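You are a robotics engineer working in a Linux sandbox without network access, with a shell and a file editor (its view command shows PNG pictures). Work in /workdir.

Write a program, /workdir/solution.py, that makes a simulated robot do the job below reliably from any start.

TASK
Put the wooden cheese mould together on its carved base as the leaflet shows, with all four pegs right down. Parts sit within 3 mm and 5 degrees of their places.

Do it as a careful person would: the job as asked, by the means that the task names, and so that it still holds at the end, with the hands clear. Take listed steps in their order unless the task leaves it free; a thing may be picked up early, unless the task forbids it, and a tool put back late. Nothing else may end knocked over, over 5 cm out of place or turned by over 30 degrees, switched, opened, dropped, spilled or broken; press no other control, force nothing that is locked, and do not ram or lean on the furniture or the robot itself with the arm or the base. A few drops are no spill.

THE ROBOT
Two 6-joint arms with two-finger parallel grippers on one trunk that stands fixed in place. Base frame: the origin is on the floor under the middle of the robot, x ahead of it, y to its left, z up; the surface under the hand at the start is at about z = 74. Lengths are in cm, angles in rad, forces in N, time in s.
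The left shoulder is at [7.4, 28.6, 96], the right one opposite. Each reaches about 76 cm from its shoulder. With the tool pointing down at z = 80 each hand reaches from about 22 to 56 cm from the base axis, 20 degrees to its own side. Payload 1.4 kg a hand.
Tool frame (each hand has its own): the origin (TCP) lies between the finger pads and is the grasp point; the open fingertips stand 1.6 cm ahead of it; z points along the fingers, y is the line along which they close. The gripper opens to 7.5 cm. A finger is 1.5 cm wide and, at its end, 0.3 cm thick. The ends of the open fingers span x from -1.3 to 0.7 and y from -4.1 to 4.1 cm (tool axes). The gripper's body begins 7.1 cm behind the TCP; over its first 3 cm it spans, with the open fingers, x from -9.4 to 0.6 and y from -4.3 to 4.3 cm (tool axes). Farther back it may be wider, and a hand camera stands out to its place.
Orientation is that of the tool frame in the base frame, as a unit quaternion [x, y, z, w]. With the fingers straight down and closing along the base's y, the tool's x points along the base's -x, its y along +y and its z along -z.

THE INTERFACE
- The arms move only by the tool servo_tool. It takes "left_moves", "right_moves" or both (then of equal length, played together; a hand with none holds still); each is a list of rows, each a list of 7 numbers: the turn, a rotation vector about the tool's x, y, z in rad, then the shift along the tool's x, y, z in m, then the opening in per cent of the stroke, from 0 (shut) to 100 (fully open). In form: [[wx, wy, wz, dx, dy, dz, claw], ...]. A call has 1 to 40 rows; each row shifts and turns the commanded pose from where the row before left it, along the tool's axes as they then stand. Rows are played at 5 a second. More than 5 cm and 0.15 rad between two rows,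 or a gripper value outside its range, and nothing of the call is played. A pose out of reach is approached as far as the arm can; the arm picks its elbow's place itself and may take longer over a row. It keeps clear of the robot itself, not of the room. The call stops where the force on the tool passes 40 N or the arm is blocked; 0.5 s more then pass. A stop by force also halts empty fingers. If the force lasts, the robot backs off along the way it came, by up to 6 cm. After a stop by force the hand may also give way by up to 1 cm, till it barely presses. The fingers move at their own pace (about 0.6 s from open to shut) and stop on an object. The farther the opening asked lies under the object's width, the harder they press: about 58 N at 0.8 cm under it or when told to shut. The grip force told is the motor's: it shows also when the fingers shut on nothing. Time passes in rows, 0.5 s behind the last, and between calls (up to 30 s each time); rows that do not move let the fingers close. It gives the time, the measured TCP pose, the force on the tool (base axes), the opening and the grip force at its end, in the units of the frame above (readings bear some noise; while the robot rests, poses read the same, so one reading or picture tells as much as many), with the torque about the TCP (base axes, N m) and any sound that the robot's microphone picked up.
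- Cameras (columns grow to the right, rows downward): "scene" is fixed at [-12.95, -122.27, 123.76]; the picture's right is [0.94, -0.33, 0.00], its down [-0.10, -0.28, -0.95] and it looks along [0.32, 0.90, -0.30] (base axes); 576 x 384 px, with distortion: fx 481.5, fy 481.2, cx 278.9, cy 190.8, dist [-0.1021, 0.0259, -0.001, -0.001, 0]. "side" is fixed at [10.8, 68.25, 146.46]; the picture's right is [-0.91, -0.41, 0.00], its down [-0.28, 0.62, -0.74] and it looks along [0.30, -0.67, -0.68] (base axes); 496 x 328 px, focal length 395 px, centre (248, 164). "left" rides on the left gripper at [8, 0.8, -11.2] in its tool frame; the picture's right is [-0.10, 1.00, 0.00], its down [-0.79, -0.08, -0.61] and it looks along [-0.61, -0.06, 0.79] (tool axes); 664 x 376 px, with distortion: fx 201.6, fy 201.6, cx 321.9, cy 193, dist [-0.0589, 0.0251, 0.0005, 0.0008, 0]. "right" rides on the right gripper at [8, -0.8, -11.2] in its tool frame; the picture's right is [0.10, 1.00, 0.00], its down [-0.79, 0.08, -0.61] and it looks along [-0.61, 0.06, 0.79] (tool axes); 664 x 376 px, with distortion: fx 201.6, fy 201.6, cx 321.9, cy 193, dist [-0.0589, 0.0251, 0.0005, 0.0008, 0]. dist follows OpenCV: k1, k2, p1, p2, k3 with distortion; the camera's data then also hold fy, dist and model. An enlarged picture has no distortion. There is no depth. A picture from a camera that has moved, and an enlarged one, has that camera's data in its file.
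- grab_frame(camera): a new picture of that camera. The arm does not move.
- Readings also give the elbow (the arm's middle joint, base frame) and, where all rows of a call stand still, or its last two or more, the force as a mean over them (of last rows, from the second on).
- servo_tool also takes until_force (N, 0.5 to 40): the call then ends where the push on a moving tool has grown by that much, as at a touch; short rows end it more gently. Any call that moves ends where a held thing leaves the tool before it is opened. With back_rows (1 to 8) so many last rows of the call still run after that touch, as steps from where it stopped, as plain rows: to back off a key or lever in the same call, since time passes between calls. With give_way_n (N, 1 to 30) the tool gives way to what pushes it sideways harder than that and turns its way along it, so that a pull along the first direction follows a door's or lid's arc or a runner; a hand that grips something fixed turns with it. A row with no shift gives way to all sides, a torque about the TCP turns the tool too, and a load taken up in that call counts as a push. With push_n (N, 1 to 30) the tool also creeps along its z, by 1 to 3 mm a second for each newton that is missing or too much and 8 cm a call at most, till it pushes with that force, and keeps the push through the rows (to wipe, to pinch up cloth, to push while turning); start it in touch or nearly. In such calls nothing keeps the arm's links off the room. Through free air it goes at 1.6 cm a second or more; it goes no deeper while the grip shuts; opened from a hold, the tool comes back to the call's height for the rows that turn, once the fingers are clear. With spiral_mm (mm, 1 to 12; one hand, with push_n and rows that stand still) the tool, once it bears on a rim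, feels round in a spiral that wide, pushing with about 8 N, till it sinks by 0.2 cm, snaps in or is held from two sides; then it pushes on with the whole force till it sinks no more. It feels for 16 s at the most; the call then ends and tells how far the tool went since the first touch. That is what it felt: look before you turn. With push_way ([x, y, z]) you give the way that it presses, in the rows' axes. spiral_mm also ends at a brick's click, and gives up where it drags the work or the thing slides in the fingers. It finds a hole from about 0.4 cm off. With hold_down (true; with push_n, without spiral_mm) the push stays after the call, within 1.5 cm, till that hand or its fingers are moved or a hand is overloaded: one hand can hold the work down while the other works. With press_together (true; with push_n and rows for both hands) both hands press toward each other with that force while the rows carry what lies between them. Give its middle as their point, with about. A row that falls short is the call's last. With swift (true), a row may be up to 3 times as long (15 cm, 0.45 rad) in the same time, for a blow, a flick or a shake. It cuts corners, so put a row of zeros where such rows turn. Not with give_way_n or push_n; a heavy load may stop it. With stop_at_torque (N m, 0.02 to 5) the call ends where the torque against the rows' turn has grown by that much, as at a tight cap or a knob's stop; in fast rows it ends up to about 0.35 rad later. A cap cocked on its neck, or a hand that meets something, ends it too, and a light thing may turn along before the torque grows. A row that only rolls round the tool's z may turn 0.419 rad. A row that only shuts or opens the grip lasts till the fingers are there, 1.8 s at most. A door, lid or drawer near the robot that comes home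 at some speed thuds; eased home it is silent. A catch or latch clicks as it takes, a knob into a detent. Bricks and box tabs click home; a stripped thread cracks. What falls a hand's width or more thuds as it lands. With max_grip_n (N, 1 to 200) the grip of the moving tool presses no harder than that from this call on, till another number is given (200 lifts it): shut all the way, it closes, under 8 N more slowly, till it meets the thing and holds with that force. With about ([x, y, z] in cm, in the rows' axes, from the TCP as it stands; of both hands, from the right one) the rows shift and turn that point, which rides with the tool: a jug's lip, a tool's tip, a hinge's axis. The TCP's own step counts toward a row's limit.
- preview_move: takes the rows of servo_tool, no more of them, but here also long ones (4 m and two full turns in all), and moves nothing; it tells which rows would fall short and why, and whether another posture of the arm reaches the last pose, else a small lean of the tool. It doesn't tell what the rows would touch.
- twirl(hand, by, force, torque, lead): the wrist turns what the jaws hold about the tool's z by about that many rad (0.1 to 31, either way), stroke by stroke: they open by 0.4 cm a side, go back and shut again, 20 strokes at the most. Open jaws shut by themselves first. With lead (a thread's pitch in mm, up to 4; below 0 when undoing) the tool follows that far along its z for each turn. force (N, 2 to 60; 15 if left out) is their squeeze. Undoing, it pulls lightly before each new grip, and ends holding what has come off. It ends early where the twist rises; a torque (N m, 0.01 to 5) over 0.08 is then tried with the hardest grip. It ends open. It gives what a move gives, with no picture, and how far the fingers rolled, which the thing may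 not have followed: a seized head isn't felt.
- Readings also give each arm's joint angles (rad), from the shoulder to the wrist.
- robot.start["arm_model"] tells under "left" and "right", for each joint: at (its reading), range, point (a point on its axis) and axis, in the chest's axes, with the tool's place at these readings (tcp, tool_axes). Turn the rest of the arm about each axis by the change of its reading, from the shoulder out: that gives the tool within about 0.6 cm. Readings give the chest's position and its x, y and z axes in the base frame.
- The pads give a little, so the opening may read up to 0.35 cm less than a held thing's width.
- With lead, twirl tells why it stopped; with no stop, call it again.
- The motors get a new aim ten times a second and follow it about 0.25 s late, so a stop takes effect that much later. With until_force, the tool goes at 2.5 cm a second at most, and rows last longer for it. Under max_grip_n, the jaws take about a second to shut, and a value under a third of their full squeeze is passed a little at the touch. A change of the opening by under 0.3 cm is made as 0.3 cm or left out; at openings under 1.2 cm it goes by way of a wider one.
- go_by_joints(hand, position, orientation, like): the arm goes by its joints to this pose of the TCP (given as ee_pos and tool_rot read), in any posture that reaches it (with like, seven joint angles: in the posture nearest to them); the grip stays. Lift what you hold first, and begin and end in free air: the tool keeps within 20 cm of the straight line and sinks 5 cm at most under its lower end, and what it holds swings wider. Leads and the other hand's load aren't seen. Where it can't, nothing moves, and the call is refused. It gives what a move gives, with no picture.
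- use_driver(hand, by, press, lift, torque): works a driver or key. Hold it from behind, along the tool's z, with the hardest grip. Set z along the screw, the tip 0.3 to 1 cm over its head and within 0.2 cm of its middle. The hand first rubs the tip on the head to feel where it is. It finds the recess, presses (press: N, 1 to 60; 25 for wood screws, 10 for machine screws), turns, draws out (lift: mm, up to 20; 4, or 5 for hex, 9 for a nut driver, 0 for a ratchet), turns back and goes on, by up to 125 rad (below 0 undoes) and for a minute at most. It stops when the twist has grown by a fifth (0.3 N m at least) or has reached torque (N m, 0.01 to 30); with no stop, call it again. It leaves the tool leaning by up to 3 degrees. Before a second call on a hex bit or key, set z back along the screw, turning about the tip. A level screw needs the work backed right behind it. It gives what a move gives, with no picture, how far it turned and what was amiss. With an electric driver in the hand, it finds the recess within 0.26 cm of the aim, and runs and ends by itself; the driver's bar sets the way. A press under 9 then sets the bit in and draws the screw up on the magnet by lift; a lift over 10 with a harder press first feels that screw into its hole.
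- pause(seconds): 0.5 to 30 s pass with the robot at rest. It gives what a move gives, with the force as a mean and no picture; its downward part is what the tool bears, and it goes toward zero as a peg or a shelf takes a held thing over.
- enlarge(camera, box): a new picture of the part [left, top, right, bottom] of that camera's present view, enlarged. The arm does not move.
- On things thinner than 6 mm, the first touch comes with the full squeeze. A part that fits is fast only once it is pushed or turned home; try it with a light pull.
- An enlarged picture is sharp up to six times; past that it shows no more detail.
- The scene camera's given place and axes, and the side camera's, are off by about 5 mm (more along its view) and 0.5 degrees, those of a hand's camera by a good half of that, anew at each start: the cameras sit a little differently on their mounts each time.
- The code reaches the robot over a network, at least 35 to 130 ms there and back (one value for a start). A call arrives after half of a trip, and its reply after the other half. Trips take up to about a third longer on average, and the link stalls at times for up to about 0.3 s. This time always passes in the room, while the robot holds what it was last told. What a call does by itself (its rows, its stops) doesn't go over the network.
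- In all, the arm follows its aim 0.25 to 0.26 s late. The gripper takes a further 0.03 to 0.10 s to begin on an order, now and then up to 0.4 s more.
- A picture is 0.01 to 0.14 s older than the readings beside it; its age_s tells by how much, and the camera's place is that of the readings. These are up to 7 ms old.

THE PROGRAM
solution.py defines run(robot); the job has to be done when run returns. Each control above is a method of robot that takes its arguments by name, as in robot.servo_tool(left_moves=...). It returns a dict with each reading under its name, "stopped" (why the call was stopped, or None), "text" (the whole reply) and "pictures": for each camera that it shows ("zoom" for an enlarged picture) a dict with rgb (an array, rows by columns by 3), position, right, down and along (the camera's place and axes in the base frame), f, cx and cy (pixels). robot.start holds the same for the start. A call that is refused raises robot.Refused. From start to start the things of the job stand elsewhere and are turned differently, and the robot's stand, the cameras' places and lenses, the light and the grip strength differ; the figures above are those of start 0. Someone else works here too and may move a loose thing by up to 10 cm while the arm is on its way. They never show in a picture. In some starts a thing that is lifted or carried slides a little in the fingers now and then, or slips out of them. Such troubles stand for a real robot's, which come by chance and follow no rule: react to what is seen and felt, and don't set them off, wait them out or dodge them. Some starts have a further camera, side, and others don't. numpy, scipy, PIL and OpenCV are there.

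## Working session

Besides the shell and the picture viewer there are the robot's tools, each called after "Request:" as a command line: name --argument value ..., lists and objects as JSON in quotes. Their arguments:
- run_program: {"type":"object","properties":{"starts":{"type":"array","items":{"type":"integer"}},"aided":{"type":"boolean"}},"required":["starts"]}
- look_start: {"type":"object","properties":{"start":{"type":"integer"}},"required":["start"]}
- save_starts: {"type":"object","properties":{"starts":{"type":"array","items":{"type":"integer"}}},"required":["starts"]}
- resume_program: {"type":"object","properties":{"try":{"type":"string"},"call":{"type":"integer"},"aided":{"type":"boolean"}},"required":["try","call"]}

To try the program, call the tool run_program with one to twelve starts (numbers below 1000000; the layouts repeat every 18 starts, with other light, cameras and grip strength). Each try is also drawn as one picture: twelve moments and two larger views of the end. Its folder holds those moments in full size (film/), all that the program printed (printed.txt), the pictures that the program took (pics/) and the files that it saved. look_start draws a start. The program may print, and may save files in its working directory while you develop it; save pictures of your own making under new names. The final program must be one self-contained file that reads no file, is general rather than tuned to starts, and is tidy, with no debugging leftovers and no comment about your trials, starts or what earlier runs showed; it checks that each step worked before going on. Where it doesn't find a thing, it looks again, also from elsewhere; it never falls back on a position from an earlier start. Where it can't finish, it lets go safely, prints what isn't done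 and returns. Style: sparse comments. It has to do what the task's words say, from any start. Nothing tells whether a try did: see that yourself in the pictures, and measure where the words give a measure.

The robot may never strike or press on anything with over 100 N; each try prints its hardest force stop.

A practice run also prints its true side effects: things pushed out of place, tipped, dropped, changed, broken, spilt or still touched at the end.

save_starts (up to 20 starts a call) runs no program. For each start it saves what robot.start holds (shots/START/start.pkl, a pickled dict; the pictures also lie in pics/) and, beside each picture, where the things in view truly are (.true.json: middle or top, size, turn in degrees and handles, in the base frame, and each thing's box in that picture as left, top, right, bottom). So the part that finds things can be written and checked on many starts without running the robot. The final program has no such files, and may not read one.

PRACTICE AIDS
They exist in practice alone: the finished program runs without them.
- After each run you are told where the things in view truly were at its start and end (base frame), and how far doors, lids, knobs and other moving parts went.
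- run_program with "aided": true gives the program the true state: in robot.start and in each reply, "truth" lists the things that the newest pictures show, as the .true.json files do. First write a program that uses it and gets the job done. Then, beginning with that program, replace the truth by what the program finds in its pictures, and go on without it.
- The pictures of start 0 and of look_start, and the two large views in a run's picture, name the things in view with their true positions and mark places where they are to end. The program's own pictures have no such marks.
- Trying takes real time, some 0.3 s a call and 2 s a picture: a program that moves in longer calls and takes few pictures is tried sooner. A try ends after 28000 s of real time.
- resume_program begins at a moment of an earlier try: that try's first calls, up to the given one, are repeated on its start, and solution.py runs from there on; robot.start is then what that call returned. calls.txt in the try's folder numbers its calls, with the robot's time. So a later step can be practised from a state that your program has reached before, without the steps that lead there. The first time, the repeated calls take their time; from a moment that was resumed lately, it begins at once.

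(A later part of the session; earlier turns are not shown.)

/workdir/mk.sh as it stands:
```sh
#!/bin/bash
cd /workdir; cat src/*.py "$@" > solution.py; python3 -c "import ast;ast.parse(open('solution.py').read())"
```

```bash
cd /workdir && cat src/g_plan.py
```

```text
# ---------------------------------------------------------------- planning

def holds(places, tilts):
    """Tool poses in a part's frame, and the risk in each."""
    ways = [(p, tilt) for p in places for tilt in tilts]
    return (np.array([shift(*p) @ DOWN @ turn(y=-tilt * DEG) @ shift(z=-0.7) for p, tilt in ways]),
            np.array([0.05 * p[0] ** 2 + 2 * (p[2] - places[0][2]) + ((tilt - 5) / 25) ** 2 for p, tilt in ways]))


TILTS = range(-20, 36, 5)
WALL_HOLDS = holds([(x, 0, z) for x in (-3, -1.5, 0, 1.5, 3) for z in (4.3, 5.1)], TILTS)
HOLDS = {TENON: WALL_HOLDS, SLOTTED: WALL_HOLDS, PEG: holds([(0, 0, 6.35)], TILTS),
         BASE: holds([(x, s * 7.07, DECK + 0.75) for x in (-3.6, 0, 3.6) for s in (-1, 1)], range(-5, 36, 5))}
SPINS = {TENON: spins(2), SLOTTED: spins(2), PEG: spins(24), BASE: spins(2)}
OPENING = {TENON: 3.2, SLOTTED: 3.2, PEG: 2.9, BASE: 2.0}
GRIPPED = {TENON: 1.55, SLOTTED: 1.55, PEG: 1.58, BASE: 0.68}
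# A standing wall may be taken askew: it rights itself between the closing fingers.
SKEWS = np.array([0, -12, 12, -24, 24]) * DEG
# A lying wall is taken by its edges, a lying peg by its head; these holds are in level frames under the part.
FLAT_HOLDS = {TENON: (EDGE_HOLDS := holds([(x, 0, z) for z in (1, 1.3, 1.6, 1.9) for x in (3, 1.5)], range(-15, 26, 5))), SLOTTED: EDGE_HOLDS,
              PEG: holds([(0, 0, 1.1)], range(-25, 36, 5))}
LEVELS = {shape: inv(RESTS[shape][-1]) @ shift(2.75 * (shape is PEG)) @ spins(2) for shape in FLAT_HOLDS}
# Where there is no room for that, fingertips that are a little apart draw it clear.
TOUCH_GAP, TOUCH_SKEWS = 1.0, np.array([shift(z=0.8) @ turn(x=a) @ shift(z=-0.8) for a in SKEWS])
TOUCHES = holds([(0, 0, 2.7)], range(-30, 31, 10))
TAKING_OVER = holds([(-3.5, 0, 4.5)], [20])[0][0]

# A wall's seat has its y pointing outward, a peg's its x.
SEATS = {TENON: [S @ shift(0, SEAT, DECK) for S in spins(2)],
         SLOTTED: [S @ flat(5.8, 0, DECK, -np.pi / 2) for S in spins(2)],
         PEG: [S @ shift(HOLE_X, u * SEAT, DECK + WALL_H - PEG_SHAFT) for S in spins(2) for u in (-1, 1)]}
APPROACH = {TENON: [shift(), shift(z=2.5), shift(0, -2.8, 2.5)], SLOTTED: [shift(), shift(0, 4.8, 1), shift(0, 5.3, 3)],
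            PEG: [shift(z=0.5), shift(z=4.5), shift(GAUGE_X - HOLE_X, 0, 7)]}
HOPELESS = 40.0


def shortfall(room, enough, least):
    return 5 * (np.maximum(enough - room, 0) / (enough - least)) ** 2 + HOPELESS * (room < least)


def reach_risk(side, tools):
    return shortfall(leeway(side, tools).min(0), 4.0, 0.8)


def crowd_risk(tools, gap, things):
    near = [t for t in things if np.linalg.norm(tools[..., :2, 3] - t.T[:2, 3], axis=-1).min() < 28]
    return shortfall(clearance(tools, gap, near).min(0), 1.0, 0.2) if near else 0.0


def stand_risk(tools, gap):
    return shortfall(clearance(tools, gap, ROBOT).min(0), 3.2, 0.0) if tools[..., 0, 3].min() < 35 else 0.0


def tool_risk(arm, tools, gap, things=()):
    """The risk in leading a tool through poses (step, ...); those near a grasp that has failed are shunned."""
    risk = reach_risk(arm.side, tools) + stand_risk(tools, gap) + crowd_risk(tools, gap, things)
    for T in arm.failures:
        D = inv(T) @ tools[0]
        risk = risk + 8 * np.exp(-(D[..., :3, 3] ** 2).sum(-1) / 16 - (4 - np.trace(D, axis1=-2, axis2=-1)) / 0.07)
    return risk


def opening(part):
    """How wide the fingers come at a part."""
    if part.on or part.shape in (PEG, BASE):
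        return OPENING[part.shape]
    return 7.5 if part.lying else 4.6


def tilt_of(grip):
    """The tool's tilt when a thing held so is upright."""
    return np.arctan2(-grip[..., 0, 2], -grip[..., 2, 2])


@functools.lru_cache(None)
def seat_ways(shape, k):
    """Tool poses (step, spin, hold) in the base's frame for filling a seat, and their risk amid the other parts."""
    seat = SEATS[shape][k]
    tools = (seat @ np.array(APPROACH[shape]))[:, None, None] @ SPINS[shape][:, None] @ HOLDS[shape][0]
    stages = list(SEATS)[:list(SEATS).index(shape) + 1]
    others = [Thing(kind, T) for kind in stages for T in SEATS[kind] if T is not seat]
    risk = crowd_risk(tools, OPENING[shape], others) + HOLDS[shape][1]
    if shape is PEG:
        outward = np.sign(seat[0, 3]) * ((tools[1] @ shift(8, 0, -11.2))[..., 0, 3] - seat[0, 3])
        risk = risk + np.interp(outward, (-3, 0), (2.5, 0)) + (np.minimum(TILTS, 0) / 8) ** 2
    return tools, risk


def put_risk(arm, base, shape, k, things=()):
    tools, risk = seat_ways(shape, k)
    return risk + tool_risk(arm, base @ tools, OPENING[shape], things)


def obstacles(things):
    """What a hand has to mind when it goes right down: it may brush the base, and a row of pegs is like a wall."""
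    rows = [Thing(BLOCK, shift(z=4.3) @ block.T) for block in {t.on for t in things} if block and block.shape is BLOCK]
    return rows + [Thing(BASE, shift(z=-1.3) @ t.T) if t.shape is BASE else t for t in things]


def pick_ways(arm, part, things):
    """Poses, in the part's frame, in which the fingers may meet it; the holds; and the risk (way, hold) in each."""
    if part.lying:
        ways, (grips, risk) = LEVELS[part.shape], FLAT_HOLDS[part.shape]
        if part.shape is PEG:
            risk = np.abs(tilt_of(np.linalg.inv(ways[:, None] @ grips))) * 3 - 2.5
    else:
        skews = SKEWS[:1] if part.shape in (PEG, BASE) else SKEWS
        ways = np.array([shift(z=5) @ turn(x=a) @ shift(z=-5) @ S for a in skews for S in SPINS[part.shape]])
        grips, risk = HOLDS[part.shape][0], np.repeat(6 * np.abs(skews), len(SPINS[part.shape]))[:, None]
    tools = (part.T @ np.array([ways, ways @ shift(z=3)]))[:, :, None] @ grips
    others = [t for t in things if t is not part]
    if part.propped or part.lying:
        lowest = (tools[0, ..., 2, :3] @ gripper_points(opening(part)).T).min(-1) + tools[0, ..., 2, 3]
        risk = risk + shortfall(lowest - part.pts[:, 2].min(), 0.25, -0.4)
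        others = obstacles(others)
    return ways, grips, risk + tool_risk(arm, tools, opening(part), others)


def way_out(arms, part, things, area):
    """How to draw a lying part to where it can be taken: arm, way, hold and shifts; None if there is no need or no way."""
    def pick_risk(d):
        there = copy.copy(part)
        there.T = shift(*d) @ part.T
        return min(pick_ways(arm, there, others)[2].min() for arm in arms)

    others, pts = [t for t in things if t is not part], apply(part.T, probes(part.shape))
    if (best := pick_risk((0, 0, 0)) - 15) < HOPELESS - 15:
        return None
    ways, choice = (LEVELS[part.shape][:, None] @ TOUCH_SKEWS).reshape(-1, 4, 4), None
    awkward = TOUCHES[1] + np.tile(6 * np.abs(SKEWS), 2)[:, None]
    axes, near = turn(z=yaw_of(part.T @ ways[0])), np.minimum(distance(pts, others) - 0.3, 0.5)
    room = np.vstack([*area, *(area[0] * (1, 0, 1) + (0, y, 0) for y in (-42, 42)), pts])
    for move, first in itertools.product(sorted(box(range(-16, 17, 2), range(-10, 11, 2), (0,)), key=np.linalg.norm), np.eye(3)[:2]):
        path = apply(axes, np.vstack([np.linspace(0, move * first, 5), np.linspace(move * first, move, 5)]))
        track, effort = pts + path[:, None], 0.5 * np.abs(move).sum()
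        if effort > best or distance(track, others).min() < near or (track < room.min(0)).any() or (track > room.max(0)).any():
            continue
        later = effort + max(pick_risk(path[-1]), pick_risk(0.75 * path[-1]) / 4)
        tools = (np.array([shift(*d) for d in path[::3]]) @ part.T)[:, None, None] @ ways[:, None] @ TOUCHES[0]
        for arm in arms if later < best else ():
            risk = later + 0.5 * (tool_risk(arm, tools, TOUCH_GAP, obstacles(others)) + awkward)
            if risk.min() < best:
                w, h = np.unravel_index(risk.argmin(), risk.shape)
                best, choice = risk.min(), (arm, ways[w], TOUCHES[0][h], (path[4], path[-1] - path[4]))
    return choice


def sweep(arm, base, things, tilt):
    """Tool poses that swing a peg, held across the fingers, upright against a face of the mould, and its grip after."""
    start = tilt_of(arm.grip)
    way = np.sign(start)
    faces = [base.T @ seat @ flat(x, u * THICK / 2, WALL_H, u * way * np.pi / 2)
             for shape, u in ((TENON, 1), (TENON, -1), (SLOTTED, 1)) for seat in SEATS[shape] for x in (-2.5, 0, 2.5)]
    steps = []
    for out, up, s in [(2, 1, 0), (2, -2, 0)] + [(0.2 - 0.2 * s, 0.6 * s - 2, s) for s in np.linspace(0, 1, 5)] + [(1.2, -1.4, 1)]:
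        hold = holds([(0, 0, 6.25)], [(start + s * (tilt - start)) / DEG])[0][0]
        steps.append(shift(way * out, 0, up) @ turn(y=(1 - s) * (start - tilt) / 2) @ hold)
    tools = np.array(faces) @ np.array(steps)[:, None]
    return tools[:, np.argmin(tool_risk(arm, tools, arm.gap, [t for t in things if t is not arm.held]))], inv(hold)


def matchings(risk):
    """The least total risk of giving each part (row) a seat (column), and that choice of seats."""
    rows = range(len(risk))
    return min((sum(risk[i][k] for i, k in zip(rows, order)), order) for order in itertools.permutations(range(len(risk[0])), len(risk)))


def vantage(base):
    """The side and tool pose for a slanting view across the tenon walls, which shows heights apart from shifts."""
    ways = list(itertools.product((0, 180), range(-45, 46, 15), (8, 16, 24), (25, 29)))
    sight = shift(8, 0, -11.2) @ turn(y=-22 * DEG)
    tools = np.array([base.T @ flat(0, 0, 5, (90 + half + off) * DEG) @ DOWN @ turn(y=-tilt * DEG) @ turn(y=-22 * DEG)
                      @ shift(z=-reach) @ inv(sight) for half, off, tilt, reach in ways])
    plain = np.array([(off / 25) ** 2 + ((tilt - 24) / 12) ** 2 + reach / 10 for _, off, tilt, reach in ways])
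    risk = np.array([plain + reach_risk(side, tools[None]) + stand_risk(tools[None], 7.5) for side in (1, -1)])
    side, k = np.unravel_index(risk.argmin(), risk.shape)
    return (1, -1)[side], tools[k]


def footprint(thing):
    (x0, y0, _), (x1, y1, _) = thing.shape.pts.min(0), thing.shape.pts.max(0)
    t = np.linspace(0, 1, 13)
    xs, ys = x0 + t * (x1 - x0), y0 + t * (y1 - y0)
    return apply(thing.T, np.vstack([box(xs, (y0, y1), (1,)), box((x0, x1), ys, (1,))]))


def resting_places(arm, things, area):
    """Poses on the table in which a hand may leave what it holds, with their risk; the safest first."""
    shape = arm.held.shape
    rest = min([np.eye(4), *RESTS[shape]], key=lambda T: (T @ inv(arm.grip))[2, 2])
    spots = box(range(27, 52, 3), range(-39, 40, 3), np.arange(0, 360, 20) * DEG)
    poses = np.array([flat(x, y, TABLE_Z, yaw) for x, y, yaw in spots]) @ rest
    pts = probes(shape) @ poses[:, :3, :3].swapaxes(1, 2) + poses[:, None, :3, 3]
    risk = tool_risk(arm, np.array([poses, shift(z=4) @ poses]) @ inv(arm.grip), arm.gap + 2, things)
    inside = np.minimum(pts - np.maximum(area[0], (22, -45, 0)), np.minimum(area[1], (56, 45, 99)) - pts)[..., :2].min((1, 2))
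    risk += shortfall(distance(pts, things), 6, 2.5) + shortfall(inside, 1.5, -1.5) + 0.06 * np.abs(spots[:, 1])
    return [(risk[k], poses[k]) for k in np.argsort(risk)]


def better_place(arms, things, base):
    """Where to draw the base so that the arms reach every seat: (its poses on the way, arm, hold), or None to leave it."""
    loose = [t for t in things if t is not base]
    picks = {(arm, t): pick_ways(arm, t, things)[2].min(None if t.lying else 0) for arm in arms for t in loose if t.shape in SEATS}

    def job_risk(T):
        total = 0.0
        for shape, seats in SEATS.items():
            puts = {arm: [put_risk(arm, T, shape, k).min(0) for k in range(len(seats))] for arm in arms}
            total += matchings([[min((picks[arm, t] + puts[arm][k]).min() for arm in arms) for k in range(len(seats))]
                                for t in loose if t.shape is shape])[0]
        return total

    def route(move, haste):
        """Poses on the way; with haste the turn comes before the shift."""
        return [moved(base.T, np.r_[move[:2] * s ** haste, 0, 0, 0, move[2] * (1 - (1 - s) ** haste)]) for s in np.arange(1, 9) / 8]

    rims = np.vstack([footprint(t) for t in loose if not t.on])
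    grabs = {arm: pick_ways(arm, base, things)[2] + HOLDS[BASE][1] for arm in arms}
    best, choice = job_risk(base.T) - 6, None
    moves = box(np.arange(-15, 2, 1.5), np.arange(-12, 13, 2), np.arange(-72, 73, 12) * DEG)
    efforts = 0.3 * np.hypot(moves[:, 0], moves[:, 1]) + 3 * np.abs(moves[:, 2])
    for effort, move in zip(np.sort(efforts), moves[np.argsort(efforts)]):
        if effort + 4 > best:
            break
        room, path = max(((distance(rims, [Thing(BASE, T) for T in path]), path) for path in (route(move, 1), route(move, 2.5))),
                         key=lambda way: way[0])
        if room < 0.5 or apply(path[-1], BASE.pts)[:, 0].min() < max(rims[:, 0].min(), 23):
            continue
        risk = effort + 2 * max(2.5 - room, 0) + job_risk(path[-1])
        if risk < best:
            tools = np.array(path[1::2])[:, None, None] @ SPINS[BASE][:, None] @ HOLDS[BASE][0]
            crowd = crowd_risk(tools, OPENING[BASE], loose) + stand_risk(tools, OPENING[BASE])
            for arm, grab in grabs.items():
                both = risk + 0.5 * (grab + crowd + reach_risk(arm.side, tools))
                if both.min() < best:
                    spin, hold = np.unravel_index(both.argmin(), both.shape)
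                    best, choice = both.min(), (path, arm, SPINS[BASE][spin] @ HOLDS[BASE][0][hold])
    return choice
```

```bash
cd /workdir && sed -n 1,300p src/h_job.py
```

```text
# ---------------------------------------------------------------- the job

class Job(Finder):
    def stray(self, arm):
        """The held part's pose in the seat it is meant for."""
        return inv(self.base.T @ arm.seat) @ arm.load

    def aim(self, arm, T):
        """The tool pose that holds the part at T in the seat it is meant for."""
        return self.base.T @ arm.seat @ T @ inv(arm.grip)

    def approach(self, arm, part, way, hold, width):
        """Brings the open fingers to a part; `way` is the pose, in its own frame, in which they are to meet it.
        Gives what they still lack."""
        def goal(up):
            return part.T @ way @ shift(z=up) @ hold

        anchor, fine = part.on or part, 0.13 if part.shape is PEG else 0.22
        if abs(arm.gap - width) > 0.2:
            arm.set_claw(width)
        if self.other(arm).held is not part:
            self.park(self.other(arm))
        arm.failures.append(goal(0))
        self.travel(arm, goal(6))
        self.see(arm, anchor, 2.2)
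        hover = 2.2 if part.shape in (PEG, BASE) else 3.2
        arm.slide(goal(hover), pace=1.0)
        self.see(arm, anchor, 2.0 if anchor.wall else 0.6)
        arm.settle(goal(hover), (0, 0, 1), (0.3, 0.25, 0.4, 0.035, 0.035, 0.035), goal(0), tries=5)
        arm.slide(goal(0), pace=0.8)
        arm.settle(goal(0), (0, 0, 1), (1.2 * fine, fine, fine, 0.025, 0.03, 0.025), goal(0), tries=5)
        return inv(arm.T) @ goal(0)

    def drag(self, part, arm, way, hold, shifts):
        part.drags += 1
        self.approach(arm, part, way, hold, TOUCH_GAP)
        arm.wipe(shifts, 5)
        self.survey()

    def grasp(self, arm, part, way, hold):
        lying = part.lying
        miss = self.approach(arm, part, way, hold, opening(part))
        if miss[2, 3] > 0.9:
            raise Trouble(f'the {arm.name} hand does not get round the {part.name}')
        arm.set_claw(0)
        if abs(arm.gap - (WALL_H - 0.05 if lying and part.wall else GRIPPED[part.shape])) > 0.35:
            raise Trouble(f'the {arm.name} hand missed the {part.name}')
        arm.failures.pop()
        if part.on is self.base:
            self.see(arm, self.base)
            arm.grip, arm.slack, arm.seat = inv(arm.T) @ part.T @ way, FIRM, part.seat @ way
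        else:
            arm.grip, arm.slack, arm.seat = twist(np.r_[miss[:3, 3], rotv(miss)] * (1, 0, 1, 0, 1, 0)) @ inv(hold), LOOSE, None
        if lying:
            arm.grip = arm.grip @ inv(way)
        arm.held, part.on, part.propped, part.T = part, None, False, arm.load

    def let_go(self, arm, seated):
        part, arm.held = arm.held, None
        part.T, part.on, part.seat = arm.load, self.base if seated else None, arm.seat
        if seated and part.shape is PEG:
            part.seat = shift(*(inv(self.base.T) @ self.peg_place(arm, HOLE_X, WALL_H - PEG_SHAFT))[:3, 3])
            part.T = pose(self.base.T[:3, :3], part.T[:3, 3])
        arm.set_claw(max(OPENING[part.shape], arm.gap + 1.3))
        arm.slide(shift(z=4) @ arm.T, pace=0.8)

    def draw_base(self, path, arm, hold):
        """Pinches a rail of the base and slides it along the path."""
        base = self.base
        moves = [offset(base.T, T) for T in path]
        self.grasp(arm, base, np.eye(4), hold)
        goals = [moved(shift(z=0.1) @ base.T, move) for move in moves]
        arm.slide(*(goals @ inv(arm.grip)), pace=1.0)
        aim = goals[-1]
        for _ in range(3):
            miss = offset(arm.load, goals[-1]) * (1, 1, 0, 0, 0, 1)
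            if np.linalg.norm(miss) > 0.6 or abs(miss[5]) > 0.05:
                aim = moved(aim, miss)
                arm.slide(aim @ inv(arm.grip), pace=0.6)
        arm.relax()
        self.let_go(arm, False)
        base.T = flat(*base.T[:2, 3], TABLE_Z, yaw_of(base.T))
        self.see(arm, base, 1.5)

    def land(self, arm, height):
        """Lowers the held part till it stands on something that is about so high."""
        arm.sink(arm.load[2, 3] - height + 0.3)
        for _ in range(4):
            before = arm.load[2, 3]
            arm.press(shift(z=-0.3) @ arm.T, 3)
            if before - arm.load[2, 3] < 0.3:
                break
        arm.relax()

    def gauge(self, arm, height, region=None):
        """The held part stands this high on the base: that tells how far off it is along the line of sight.
        A wall is first let settle flat between the fingers."""
        part, wall = arm.held, arm.held.wall
        if wall:
            arm.set_claw(THICK + 0.7)
            arm.set_claw(0)
        arm.slack = FIRM
        view = self.see(arm, self.base, 0.6, region)
        grip, share = arm.grip, part.share
        foot = shift(wall * part.shape.solids[0].pts[:, 0].max() * np.sign((inv(arm.load) @ arm.camera)[0, 3]))
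        T = arm.load @ foot @ turn(y=wall * np.arcsin(arm.load[2, 0]))
        sight = (T - arm.camera)[:3, 3]
        arm.grip = inv(arm.T) @ shift(*sight / sight[2] * (self.base.T[2, 3] + height - T[2, 3])) @ T @ inv(foot)
        arm.slack = ON_EDGE if wall else ON_TIP
        self.look(arm, view, self.base)
        arm.slack = FIRM
        if part.share < share - (0.25 if wall else 0.12):
            arm.grip = grip

    def put_tenon(self, arm):
        """Leaning a little, the wall is drawn across the groove till its lower edge catches in it."""
        base, inward = self.base, 2.8 * np.sign(inv(arm.seat)[1, 3])

        def goal(across, up, lean=4 * DEG):
            return self.aim(arm, shift(0, across, up) @ turn(x=lean))

        def height():
            return self.stray(arm)[2, 3]

        self.go(arm, goal(inward, 4.8, 0))
        self.see(arm, base, 2.2)
        for attempt, start in enumerate((0.15, 0.25, 0.1, 0.35, 0.0)):
            if attempt == 2 or arm.slack == LOOSE:
                arm.rise(1.3 - height())
                arm.slide(goal(inward, 1.8, 0), pace=0.8)
                self.see(arm, base)
                arm.settle(goal(inward, 0.6, 0), arm.grip[:3, 3], (0.25, 0.4, 0.3, 0.02, 0.03, 0.03), base.T, 0.8)
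                self.land(arm, TABLE_Z + BASE_H)
                self.gauge(arm, BASE_H)
            arm.rise(1.3 - height())
            arm.slide(goal(start, 1.2), pace=0.8)
            self.see(arm, base)
            arm.settle(goal(start, 0.6), arm.grip[:3, 3], (0.15, 0.08, 0.25, 0.015, 0.015, 0.008), base.T, 0.35)
            arm.sink(height() - 0.35)
            for across in (-0.3, -0.7, -1.1, -1.6):
                if height() > 0.3:
                    arm.slide(goal(across, -0.05), pace=0.25)
            arm.relax()
            self.see(arm, base)
            if height() < 0.4:
                arm.slide(goal(0, -0.1, 0), pace=0.3)
                arm.press(goal(0, 0, 0), 4)
                arm.relax()
                self.see(arm, base)
                if height() < 0.2:
                    return
        raise Trouble('a tenon wall does not go into its groove')

    def right_tenon(self, arm):
        """Works a wall that has ridden up back into its groove, and slides it to the middle."""
        if max(apply(self.stray(arm), ((-5, 0, 0), (5, 0, 0)))[:, 2]) > 0.2:
            for across in (0.5, -0.5, 0):
                arm.slide(self.aim(arm, shift(0, across, -0.1)), pace=0.25, force=-3 * UP)
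        beyond = 0.0
        for left in range(5, -1, -1):
            arm.relax()
            self.see(arm, self.base)
            off = self.stray(arm)[0, 3]
            if abs(off) < 0.15 or not left:
                break
            beyond = beyond * (beyond * off < 0) - (left < 5) * np.clip(0.7 * off, -0.6, 0.6)
            arm.slide(self.aim(arm, shift(beyond)), pace=0.3)

    def outward(self, arm):
        """The held slotted wall's seat in the world, with its y away from the base's middle."""
        return self.base.T @ min(SEATS[SLOTTED], key=lambda T: np.linalg.norm((T - arm.seat)[:3, 3]))

    def tips(self, arm):
        """The ends of the tenons that the held slotted wall passes over."""
        ends = np.array([apply(inv(self.outward(arm)) @ t.T, ((-9, 0, 3), (9, 0, 3))) for t in self.all(TENON, self.base)])
        return ends[range(2), ends[..., 1].argmax(1)]

    def before_tenons(self, arm, along, out, up=0.0):
        return shift(*self.outward(arm)[:3, :3] @ (along, out, up)) @ self.aim(arm, np.eye(4))

    def put_slotted(self, arm):
        """Sets the wall down on the base, before the tenons, and pushes it over them."""
        def goal(out, up):
            tips = self.tips(arm)
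            return self.before_tenons(arm, tips[:, 0].mean(), tips[:, 1].max() + THICK / 2 + out, up)

        self.go(arm, goal(1.8, 5.8))
        self.see(arm, self.base, 2.2)
        arm.slide(goal(1.2, 3), goal(0.8, 1.0), pace=0.6)
        self.see(arm, self.base)
        arm.settle(goal(0.5, 0), apply(arm.grip, (0, 0, 3)), (0.1, 0.15, 0.2, 0.02, 0.015, 0.012), self.outward(arm), 0.5)
        self.land(arm, TABLE_Z + DECK)
        self.see(arm, self.base)
        self.gauge(arm, DECK)
        self.push_home(arm)

    def push_home(self, arm):
        """Slides the held wall along the base, over the tenons and up to their shoulders."""
        def slots():
            return apply(inv(self.outward(arm)) @ arm.load, ((-SEAT, 0, 3), (SEAT, 0, 3)))

        def goal(out):
            return self.before_tenons(arm, 0.7 * self.tips(arm)[:, 0].mean(), out)

        def push(out, force):
            arm.slide(goal(out), pace=0.3, force=-force * self.outward(arm)[:3, 1] - 1.5 * UP)

        def lack():
            """How far the wall has still to go till it is over the ends of both tenons."""
            return slots()[:, 1].max() - THICK / 2 - self.tips(arm)[:, 1].min() + 0.55

        for attempt in range(7):
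            if lack() < 0:
                break
            for _ in range(3):
                aim = goal(slots()[:, 1].mean()), apply(arm.grip, (0, 0, 3)), (0.08, 0.25, 0.3, 0.03, 0.02, 0.02), self.outward(arm)
                if arm.settle(*aim, tries=0):
                    break
                arm.settle(*aim, tries=3, free=False)
                self.see(arm, self.base)
            if slots()[:, 2].max() > 3.07 or attempt:
                self.gauge(arm, DECK)
            before, drag = self.tips(arm)[:, 1], 0.8
            for _ in range(4):
                out = slots()[:, 1].mean() - min(lack() + 0.15, 1.2)
                push(out, drag)
                self.see(arm, self.base)
                drag += np.clip(slots()[:, 1].mean() - out, -0.3, 0.8)
                if lack() < 0 or (before - self.tips(arm)[:, 1]).max() > 0.25:
                    break
        else:
            raise Trouble('a slotted wall does not go over the tenons')
        for force in (1.3, 2, 3, 4, 5.5):
            push(-0.1, force)
            arm.relax()
            self.see(arm, self.base)
            if slots()[:, 1].max() < 0.06:
                break

    def peg_wall(self, arm):
        return min(self.all(TENON, self.base), key=lambda t: np.linalg.norm((t.T - self.base.T @ arm.seat)[:3, 3]))

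    def peg_place(self, arm, along=HOLE_X, height=TENON_TOP):
        """The held peg's pose with its tip on a point of the tenon wall in which its hole is."""
        seat, wall = self.base.T @ arm.seat, self.peg_wall(arm)
        spot = apply(wall.T, (np.sign((inv(wall.T) @ seat)[0, 3]) * along, 0, height))
        return flat(*spot[:2], TABLE_Z + DECK + height, yaw_of(seat))

    def peg_miss(self, arm):
        """How far the held peg's tip is beside its hole, and above the hole's mouth."""
        miss = (arm.load - self.peg_place(arm))[:3, 3]
        return np.hypot(*miss[:2]), miss[2]

    def corner(self, arm):
        return apply(self.peg_place(arm), box((-3, 3), (-3, 3), (-2, 2)))

    def put_peg(self, arm):
        base = self.base

        def goal(along, height):
            return self.peg_place(arm, along, height) @ inv(arm.grip)

        def rise(height):
            arm.rise(TABLE_Z + DECK + height - arm.load[2, 3])

        def look():
            self.see(arm, base, 0.5, self.corner(arm))
            return self.peg_miss(arm)

        def gauge():
            rise(WALL_H + 1.2)
            arm.slide(goal(GAUGE_X, WALL_H + 1.5), pace=0.6)
            arm.slack = LOOSE
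            look()
            arm.settle(goal(GAUGE_X, WALL_H), arm.grip[:3, 3], (0.25, 0.2, 0.3, 0.025, 0.025, 0.1), base.T, 0.8)
            self.land(arm, TABLE_Z + DECK + WALL_H)
            self.gauge(arm, DECK + WALL_H, self.corner(arm))

        def descend():
            """Down past the slotted wall, wide of it."""
            rise(WALL_H + 1.1)
            arm.slide(goal(HOLE_X + 0.4, WALL_H + 1), pace=0.6)
            arm.settle(goal(HOLE_X + 0.4, WALL_H + 0.8), arm.grip[:3, 3], (0.25, 0.3, 0.5, 0.03, 0.03, 0.1), base.T, tries=3)
            arm.slide(goal(HOLE_X + 0.4, TENON_TOP + 0.8), pace=0.5)

        def enter():
            for _ in range(4):
                if look()[1] > 1.6 or arm.slack == LOOSE:
                    return False
                aim = goal(HOLE_X, TENON_TOP), arm.grip[:3, 3], (0.08, 0.08, 0.15, 0.025, 0.025, 0.1), base.T, 0.4
                if arm.settle(*aim, tries=0):
                    break
                arm.settle(*aim, tries=5)
            arm.sink(self.peg_miss(arm)[1] + 0.8)
            arm.slack = IN_HOLE
            arm.press(shift(z=-0.3) @ arm.T, 4)
            for force in (7, 12):
                arm.press(shift(z=-0.3) @ arm.T, force)
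```

```bash
cd /workdir && sed -n 301,600p src/h_job.py; cat src/i_run.py
```

```text
                arm.relax()
                aside, over = look()
                if not -0.45 < over < -0.22:
                    break
            return over < -0.33 and aside < 0.4

        self.go(arm, goal(GAUGE_X, WALL_H + 3.5))
        self.see(arm, base, 2.2)
        for attempt in range(8):
            if attempt % 2 == 0 or arm.slack == LOOSE:
                gauge()
            if self.peg_miss(arm)[1] > 1.5:
                descend()
            if enter():
                return self.drive(arm)
            if self.caught(arm):
                return
            rise(TENON_TOP + 1)
        raise Trouble('a peg does not find its hole')

    def caught(self, arm):
        """Lifts a pressed peg a little and tells whether its wall comes along; if so, both are set down again."""
        if arm.slack != IN_HOLE:
            return False
        wall, start = self.peg_wall(arm), arm.T
        hole = apply(inv(wall.T), self.peg_place(arm)[:3, 3])
        arm.rise(0.6)
        view = self.close_up(arm, self.base, 0.5, self.corner(arm))
        item = self.match(arm, view, arm.camera, self.base, 0.6)[2][self.things.index(wall)]
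        if item.share > 0.6 and np.linalg.norm(apply(item.T - wall.T, hole)) < 0.3:
            arm.slack = FIRM
            return False
        arm.slide(start, pace=0.3)
        arm.press(shift(z=-0.3) @ start, 8)
        arm.relax()
        return True

    def drive(self, arm):
        """Presses the held peg down its hole, no harder than it needs."""
        def left():
            return self.stray(arm)[2, 3]

        force, last, arm.slack = 10, left(), IN_HOLE
        while force < 33:
            before = left()
            arm.press(self.peg_place(arm, HOLE_X, WALL_H - PEG_SHAFT + max(before - 0.6, 0)) @ inv(arm.grip), force)
            if left() < -0.012 * force or before - left() < 0.3 or self.peg_miss(arm)[0] > 0.7:
                arm.relax()
                self.see(arm, self.base, 0.5, self.corner(arm))
                if self.peg_miss(arm)[0] > 0.5:
                    raise Trouble('a peg has left its hole')
                tips = apply(arm.T, gripper_points(arm.gap))[:, 2].min() - (TABLE_Z + DECK + WALL_H)
                if left() < 0.1 or last - 0.06 < left() and (left() < 0.25 or tips < 0.12):
                    break
                last = left()
            force += 4 * (before - left() < 0.8)
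        arm.relax()

    def put(self, arm):
        {TENON: self.put_tenon, SLOTTED: self.put_slotted, PEG: self.put_peg}[arm.held.shape](arm)
        self.let_go(arm, True)

    def free_seats(self, shape):
        return [k for k, seat in enumerate(SEATS[shape]) if self.vacant(self.base, seat)]

    def plan(self, part, k, things):
        """The safest way to a seat: risk, arm, how the part is met and held, its spin in the seat and the tool's tilt."""
        others, plans = [t for t in things if self.base not in (t, t.on) and t is not part], []
        for arm in self.arms:
            ways, grips, pick = pick_ways(arm, part, things)
            put = put_risk(arm, self.base.T, part.shape, k, others)
            risk = put.min(0) + pick.min(None if part.lying else 0)
            h = risk.argmin()
            w, g = np.unravel_index(pick.argmin(), pick.shape) if part.lying else (pick[:, h].argmin(), h)
            plans.append((risk[h], arm, ways[w], grips[g], SPINS[part.shape][put[:, h].argmin()], TILTS[h % len(TILTS)] * DEG))
        return min(plans, key=lambda plan: plan[0])

    def fill(self, shape, free):
        """Takes one loose part of this shape to one of the free seats; the hardest of the moves first."""
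        parts = [t for t in self.all(shape) if t.on is not self.base]
        best = {(part, k): self.plan(part, k, self.things) for part in parts for k in free}
        order = matchings([[best[part, k][0] for k in free] for part in parts])[1]
        part, k = max(((part, free[i]) for part, i in zip(parts, order)),
                      key=lambda key: (distance(key[0].pts, [self.base]) < 1, best[key][0]))
        if best[part, k][0] > HOPELESS and not part.on and part.relays < 2:
            return self.relay([part])
        self.move(part, SEATS[shape][k], *best[part, k])

    def lift(self, arm, part, way, hold, risk):
        if risk > 2 * HOPELESS:
            raise Trouble(f'a {part.name} is out of reach')
        self.grasp(arm, part, way, hold)
        part.mends = 0
        arm.slide(shift(z=3.5) @ arm.T, pace=0.6)

    def move(self, part, seat, risk, arm, way, hold, spin, tilt):
        lying = part.lying
        self.lift(arm, part, way, hold, risk)
        if lying:
            self.upend(arm, tilt)
        arm.seat = seat @ spin
        self.put(arm)

    def upend(self, arm, tilt):
        """Lets a lightly held peg swing upright between the fingers."""
        self.go(arm, shift(z=2) @ sweep(arm, self.base, self.things, tilt)[0][0])
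        self.see(arm, self.base, 2.2)
        tools, grip = sweep(arm, self.base, self.things, tilt)
        arm.slide(*tools[:2], pace=0.6)
        arm.settle(tools[1], tol=(0.3, 0.3, 0.3, 0.04, 0.04, 0.04), tries=3)
        with arm.lightly(4):
            arm.slide(*tools[2:-1], pace=0.4)
            arm.settle(tools[-2], tol=(0.25, 0.25, 0.4, 0.04, 0.04, 0.04), tries=2, free=False)
            arm.relax()
        arm.grip = grip
        arm.slide(tools[-1], pace=0.6)
        self.see(arm, self.base)

    def relay(self, parts):
        """Takes the easiest of these parts to a better place; a lying wall is stood up on the way."""
        picks = []
        for part, arm in itertools.product(parts, self.arms):
            ways, grips, risk = pick_ways(arm, part, self.things)
            w, g = np.unravel_index(risk.argmin(), risk.shape)
            picks.append((arm, part, ways[w], grips[g], risk[w, g]))
        arm, part, *how = min(picks, key=lambda pick: pick[-1])
        part.relays += 1
        by_edges = part.lying and part.wall
        self.lift(arm, part, *how)
        self.set_down(self.hand_over(arm) if by_edges else arm)

    def hand_over(self, giver):
        """The other hand takes a wall, which is held by its edges, by its faces."""
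        taker, wall = self.other(giver), giver.held
        offer = flat(38, 0, 90, 30 * DEG * giver.side) @ turn(x=45 * DEG * giver.side) @ shift(z=-WALL_H / 2)
        flip = min(WALL_FLIPS, key=lambda F: np.diag(offer @ inv(giver.grip @ F)) @ (1, 0, 1, 0))
        self.go(giver, offer @ inv(giver.grip @ flip))
        self.grasp(taker, wall, flip, TAKING_OVER)
        giver.held = None
        giver.set_claw(7.5)
        giver.slide(giver.T @ shift(z=-8), pace=1.0)
        return taker

    def set_down(self, arm):
        """Leaves the held part on a clear spot of the table from which it can be taken to a seat."""
        part, best = arm.held, (np.inf, None)
        others = [t for t in sum(self.lost, self.things) if t is not part]
        for risk, T in resting_places(arm, others, self.area)[:150]:
            if risk + 2 < best[0]:
                later = min(self.plan(Thing(part.shape, T), k, others)[0] for k in self.free_seats(part.shape))
                best = min(best, (risk + later, T), key=lambda place: place[0])
        goal = best[1]
        self.go(arm, shift(z=2.5) @ goal @ inv(arm.grip))
        self.land(arm, goal[2, 3])
        goal[:2, 3] = arm.load[:2, 3]
        try:
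            self.let_go(arm, False)
        finally:
            part.T = goal

    def fault(self, part):
        """How far a seated part is off, as a multiple of what is let pass."""
        T = inv(self.base.T @ part.seat) @ part.T
        if part.shape is PEG:
            return T[2, 3] / 0.16
        ends = apply(T, ((-5, 0, 0), (5, 0, 0)))
        if part.shape is SLOTTED:
            out = ends[:, 1] * -np.sign(inv(part.seat)[1, 3])
            return max(out.mean() / 0.2, out.max() / 0.28)
        return max(ends[:, 2].max() / 0.3, abs(T[0, 3]) / 0.4 * bool(self.free_seats(SLOTTED)))

    def inspect(self):
        """The seated parts that are off their places, in the order of building."""
        side, goal = vantage(self.base)
        arm = self.arms[side < 0]
        self.go(arm, goal)
        self.look(arm, self.see(arm, self.base, 2.2), self.base, play=ASKEW)
        seated = [t for shape in SEATS for t in self.all(shape, self.base)]
        for part in seated:
            if part.share < 0.3:
                part.on = None
                raise Trouble(f'a {part.name} is not in its place')
        return [t for t in seated if self.fault(t) > (1, 1, 1.4, 1.8)[min(t.mends, 3)]]

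    def mend(self, part):
        part.mends += 1
        ways, (tools, risk) = SPINS[part.shape], HOLDS[part.shape]
        pegs = [t for t in self.all(PEG, self.base) if t is not part]
        risk = risk + crowd_risk((part.T @ ways[:, None] @ tools)[None], THICK / 2, pegs)
        risk = risk + np.array([pick_ways(arm, part, self.things)[2][:len(ways)] for arm in self.arms])
        a, k, h = np.unravel_index(risk.argmin(), risk.shape)
        arm = self.arms[a]
        self.grasp(arm, part, ways[k], shift(z=0.35 * (part.shape is PEG)) @ tools[h])
        {TENON: self.right_tenon, SLOTTED: self.push_home, PEG: self.drive}[part.shape](arm)
        self.let_go(arm, True)

    def build(self):
        """Goes on from whatever state the mould is in; gives the parts that stay off their places."""
        for arm in self.arms:
            if arm.held:
                (self.set_down if arm.seat is None else self.put)(arm)
        if not self.all(TENON, self.base) and (move := better_place(self.arms, self.things, self.base)):
            self.draw_base(*move)
        while True:
            faults = self.inspect() if self.all(TENON, self.base) else []
            open_shapes = [shape for shape in SEATS if self.free_seats(shape)]
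            lying = [t for t in self.things if t.lying and t.drags < 3]
            if stuck := [(t, *way) for t in lying if (way := way_out(self.arms, t, self.things, self.area))]:
                self.drag(*stuck[0])
            elif fallen := [t for t in self.things if t.wall and (t.lying or t.propped)]:
                self.relay(fallen)
            elif mendable := [t for t in faults if t.mends < 5]:
                self.mend(mendable[0])
            elif open_shapes:
                self.fill(open_shapes[0], self.free_seats(open_shapes[0]))
            else:
                return faults

    def engaged(self, arm):
        """Whether the held part is so far in its seat that it must not be lifted."""
        if arm.seat is None or arm.held.mends:
            return arm.seat is not None
        x, y, z = self.stray(arm)[:3, 3]
        if arm.held.shape is PEG:
            return z < 2.3 and np.hypot(x, y) < 0.7 or self.caught(arm)
        return z < 0.35 and np.hypot(x, y) < 5

    def back_off(self, arm):
        """Brings a hand up from the work; it keeps a part that has no footing."""
        with contextlib.suppress(Trouble):
            arm.relax()
        if arm.held and (arm.held is self.base or self.engaged(arm)):
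            self.let_go(arm, arm.held is not self.base)
        elif not arm.held and not arm.claw:
            arm.set_claw(arm.gap + 1.6)
        if arm.T[2, 3] < 90:
            arm.slide(shift(z=5) @ arm.T, pace=0.8)

    def work(self):
        """Gives what is left undone."""
        undone, searches = [], 0
        for _ in range(12):
            try:
                self.survey()
                return [f'a {part.name} is not right in its place' for part in self.build()]
            except Trouble as trouble:
                undone, searches = [str(trouble)], searches + bool(self.lost)
                print('Starting over from what is there:', trouble)
            for arm in self.arms:
                with contextlib.suppress(Trouble):
                    self.back_off(arm)
            if searches == 2:
                break
        return undone + [f'{len(free)} x {NAMES[shape]} not put in' for shape in SEATS if (free := self.free_seats(shape))]

    def clear(self):
        for arm in self.arms:
            with contextlib.suppress(Trouble):
                if arm.held:
                    self.set_down(arm)
                self.park(arm)


def run(robot):
    job = Job(robot)
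    undone = job.work()
    job.clear()
    print('Not done: ' + '; '.join(undone) if undone else 'The mould is put together.')
```

```bash
cd /workdir && cat mkres.py && cat exp/e22.py && cat lg.sh && ls runs | tail -30
```

```text
# mkres.py run call tag 'code'
import pickle,sys,base64,os
f=open(f'runs/{sys.argv[1]}/states.pkl','rb')
while True:
    tag,st=pickle.load(f)
    if st['calls']==int(sys.argv[2]) and tag[0]==sys.argv[3]: break
open('exp/res.py','w').write('BLOB=%r\ndef run(robot):\n    job=resumed(robot,BLOB)\n'%base64.b64encode(pickle.dumps(st)).decode()+''.join('    '+l+'\n' for l in sys.argv[4].split('\n')))
os.system('./mk.sh exp/devlog.py exp/res.py')
class Dropper(Spy):
    def servo_tool(s,**kw):
        g=Spy.__getattr__(s,'servo_tool');key=next(k for k in kw if k.endswith('_moves'));rows=kw[key];name=key[:-6]
        fr=[f.name for f in traceback.extract_stack()]
        arm=S.job.arms[name=='right']
        if arm.held and 'travel' in fr and any(f.startswith('put_') for f in fr) and len(rows)>8 and arm.held.name not in S.dropped and S.rng.random()<(.6 if arm.held.wall else .15):
            T=arm.command;ks=[]
            for i,r in enumerate(rows):
                T=T@pose(rotm(r[:3]),np.array(r[3:6])*100);m=apply(T@arm.grip,arm.held.shape.middle);m[2]=75
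                if 3<=i<len(rows)-3 and distance(m[None],[S.job.base])<(5 if arm.held.wall else 2): ks.append(i+1)
            if not ks: return g(**kw)
            k=int(S.rng.choice(ks));S.dropped.append(arm.held.name);nm=arm.held.name
            log('DROP',nm,'row',k,'of',len(rows));S.notes.append('DROP '+nm[:5])
            g(**{key:[r[:6]+[0.0 if i<k-1 else 34.0] for i,r in enumerate(rows[:k+1])]})
            r=g(**{key:[[0.0]*7]*4})
            r=dict(Spy.__getattr__(s,'go_by_joints')(hand=name,position=list(map(float,r[name+'_ee_pos'])),orientation=list(map(float,r[name+'_tool_rot']))));r['stopped']='slip'
            for t in Spy.__getattr__(s,'grab_frame')(camera='scene').get('truth') or []:
                if t['name'] in SH and abs(t['tilt'])>3: log('   LANDED',t['name'],t['centre'],'tilt',t['tilt'],'yaw',t['yaw'])
            return r
        return g(**kw)

def run(robot):
    S.rng=np.random.default_rng(int(abs(sum(robot.start['pictures']['scene']['position']))*1e4));S.dropped=[]
    job=S.job=Job(Dropper(robot))
    undone=job.work()
    job.clear()
    print(undone,S.notes,S.calls,verdict(job))
#!/bin/bash
# lg.sh run from to [grep -v pattern]
awk -v a=$2 -v b=$3 '{n=substr($1,2)+0; if(n>=a&&n<=b) print}' runs/$1/log.txt | grep -v "${4:-zzzz}" | sed -E 's/^\[([0-9]+) [0-9]+s\]/\1/; s/ +/ /g; s/\[ /[/g; s/true-est/d/; s/-0\.00/0/g; s/0\.00/0/g' | cut -c1-${W:-135}
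049_start67
050_start103
050_start121
050_start139
050_start157
050_start175
050_start85
051_start180
051_start181
051_start182
051_start183
051_start184
051_start185
051_start186
051_start187
051_start188
051_start189
052_start182
052_start184
053_start183
053_start190
053_start191
053_start192
053_start193
053_start194
053_start195
053_start196
054_start175
055_start175
056_start175
```

```bash
cd /workdir && sed -n '/^def until/,/^$/p;/^def resumed/,/^$/p;/^def verdict/,/^$/p' exp/devlog.py; python3 mkres.py 053_start190 502 survey "undone=job.work()
job.clear()
print(undone,S.notes,S.calls,verdict(job))"; tail -5 solution.py | cut -c1-200
```

```text
def verdict(job):
    tr={}
    for c in ('scene','left','right'):
        for t in job.arms[0].robot.grab_frame(camera=c).get('truth') or []: tr[(t['name'],tuple(t['centre']))]=t
    S.truth=list(tr.values());o=[]
    for s,p,tilt in true_rel(job.base):
        if s in SEATS: o.append('%s%.2f'%(NAMES[s][0],min(np.linalg.norm(apply(T,(0,0,s.pts[:,2].max()/2))-p) for T in SEATS[s])))
    return ' '.join(sorted(o))
PLAYS=open('plays.pkl','wb')
_play=Arm.play
def play(self,qs,**o):
    q0,c0,st=self.q.copy(),joints(self.side,self.command)[0],self.stick.copy()
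    fr=[f.name for f in traceback.extract_stack()[-9:-1] if f.name!='g']
    try: _play(self,qs,**o)
    finally: pickle.dump((S.calls,self.name,fr,q0,c0,np.array(qs),self.q.copy(),st,S.reply[self.name+'_force'],self.held and self.held.name),PLAYS);PLAYS.flush()
Arm.play=play
def resumed(robot,blob):
def resumed(robot,blob):
    spy=Spy(robot);fresh_start(spy);job=Job(spy);restore(job,pickle.loads(base64.b64decode(blob)));return job
    spy=Spy(robot);fresh_start(spy);job=Job(spy);restore(job,pickle.loads(base64.b64decode(blob)));return job
class Enough(Exception): pass
class Enough(Exception): pass
def until(job,name,n=1):
def until(job,name,n=1):
def until(job,name,n=1):
    left=[n]
    left=[n]
    left=[n]
    def a(self,r,*a,**k):
    def a(self,r,*a,**k):
    def a(self,r,*a,**k):
        left[0]-=1
        left[0]-=1
        left[0]-=1
        if not left[0]: raise Enough
        if not left[0]: raise Enough
        if not left[0]: raise Enough
    wrapm(Job,name,a)
    wrapm(Job,name,a)
    wrapm(Job,name,a)
    try: print(job.work())
    try: print(job.work())
    try: print(job.work())
    except Enough: print('enough')
    except Enough: print('enough')
    except Enough: print('enough')
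    job.clear();print(S.notes,S.calls,verdict(job))
    job.clear();print(S.notes,S.calls,verdict(job))
    job.clear();print(S.notes,S.calls,verdict(job))
wrapm(Job,'lift',None,lambda self,arm,part,way,hold,risk:part.propped and (log('PROPPED',arm.name,part.name,part.middle,part.T[2,:3],'hold',hold[:3,3],'tool z',(part.T@way@hold)[:3,2],'risk %.1f'%risk),S.notes.append('prop')))
wrapm(Job,'lift',None,lambda self,arm,part,way,hold,risk:part.propped and (log('PROPPED',arm.name,part.name,part.middle,part.T[2,:3],'hold',hold[:3,3],'tool z',(part.T@way@hold)[:3,2],'risk %.1f'%risk),S.notes.append('prop')))
wrapm(Job,'lift',None,lambda self,arm,part,way,hold,risk:part.propped and (log('PROPPED',arm.name,part.name,part.middle,part.T[2,:3],'hold',hold[:3,3],'tool z',(part.T@way@hold)[:3,2],'risk %.1f'%risk),S.notes.append('prop')))
def run(robot):
    job=resumed(robot,BLOB)
    undone=job.work()
    job.clear()
    print(undone,S.notes,S.calls,verdict(job))
```

Request:
resume_program --try "053_start190" --call 502 --aided true

```text
start 190: the program ran to its end; ended at 1721 s after 602 calls; force stops 1, the hardest at 40 N; side effects: none; picture: runs/057_start190/film.png
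truly, at the start (base frame, cm): carved mould base middle [58.5, -2.3, 75.0], turned -111.0 degrees; tenon wall middle [41.7, 24.9, 77.0], turned -100.0 degrees; slotted wall middle [49.1, 35.7, 77.0], turned 162.0 degrees; tenon wall middle [42.7, -26.8, 77.0], turned 47.0 degrees; slotted wall middle [59.5, -29.0, 77.0], turned 29.0 degrees; mould peg middle [34.7, 9.6, 78.0], turned -86.0 degrees; mould peg middle [34.9, 5.6, 78.0], turned -86.0 degrees; mould peg middle [35.2, 1.6, 78.0], turned -86.0 degrees; mould peg middle [35.5, -2.4, 78.0], turned -86.0 degrees; peg block middle [35.1, 3.6, 75.6], turned -86.0 degrees
truly, at the end (base frame, cm): carved mould base middle [50.6, -5.3, 75.0], turned -109.0 degrees; tenon wall middle [45.1, -3.4, 78.4], turned 71.0 degrees; slotted wall middle [52.4, 0.2, 78.4], turned 71.0 degrees; tenon wall middle [56.1, -7.2, 78.4], turned 71.0 degrees; slotted wall middle [48.7, -10.9, 78.4], turned 71.0 degrees; mould peg middle [58.4, -0.4, 79.7], turned -34.0 degrees; mould peg middle [53.8, -14.0, 79.8], turned -19.0 degrees; mould peg middle [47.4, 3.4, 79.8], turned -49.0 degrees; mould peg middle [42.8, -10.2, 79.8], turned 87.0 degrees
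Starting over from what is there: stopped in row 13 (left hand): the force on the tool passed its limit at 40 N (the readings are from after the stop); the commanded pose is now the measured one
Starting over from what is there: the right hand does not get round the peg
Starting over from what is there: a peg does not find its hole
Starting over from what is there: a peg slipped out of the left hand
[] ['drag', 'mend slott', 'mend slott'] 599 p0.05 p0.11 p0.11 p0.11 s0.09 s0.12 t0.01 t0.01
```

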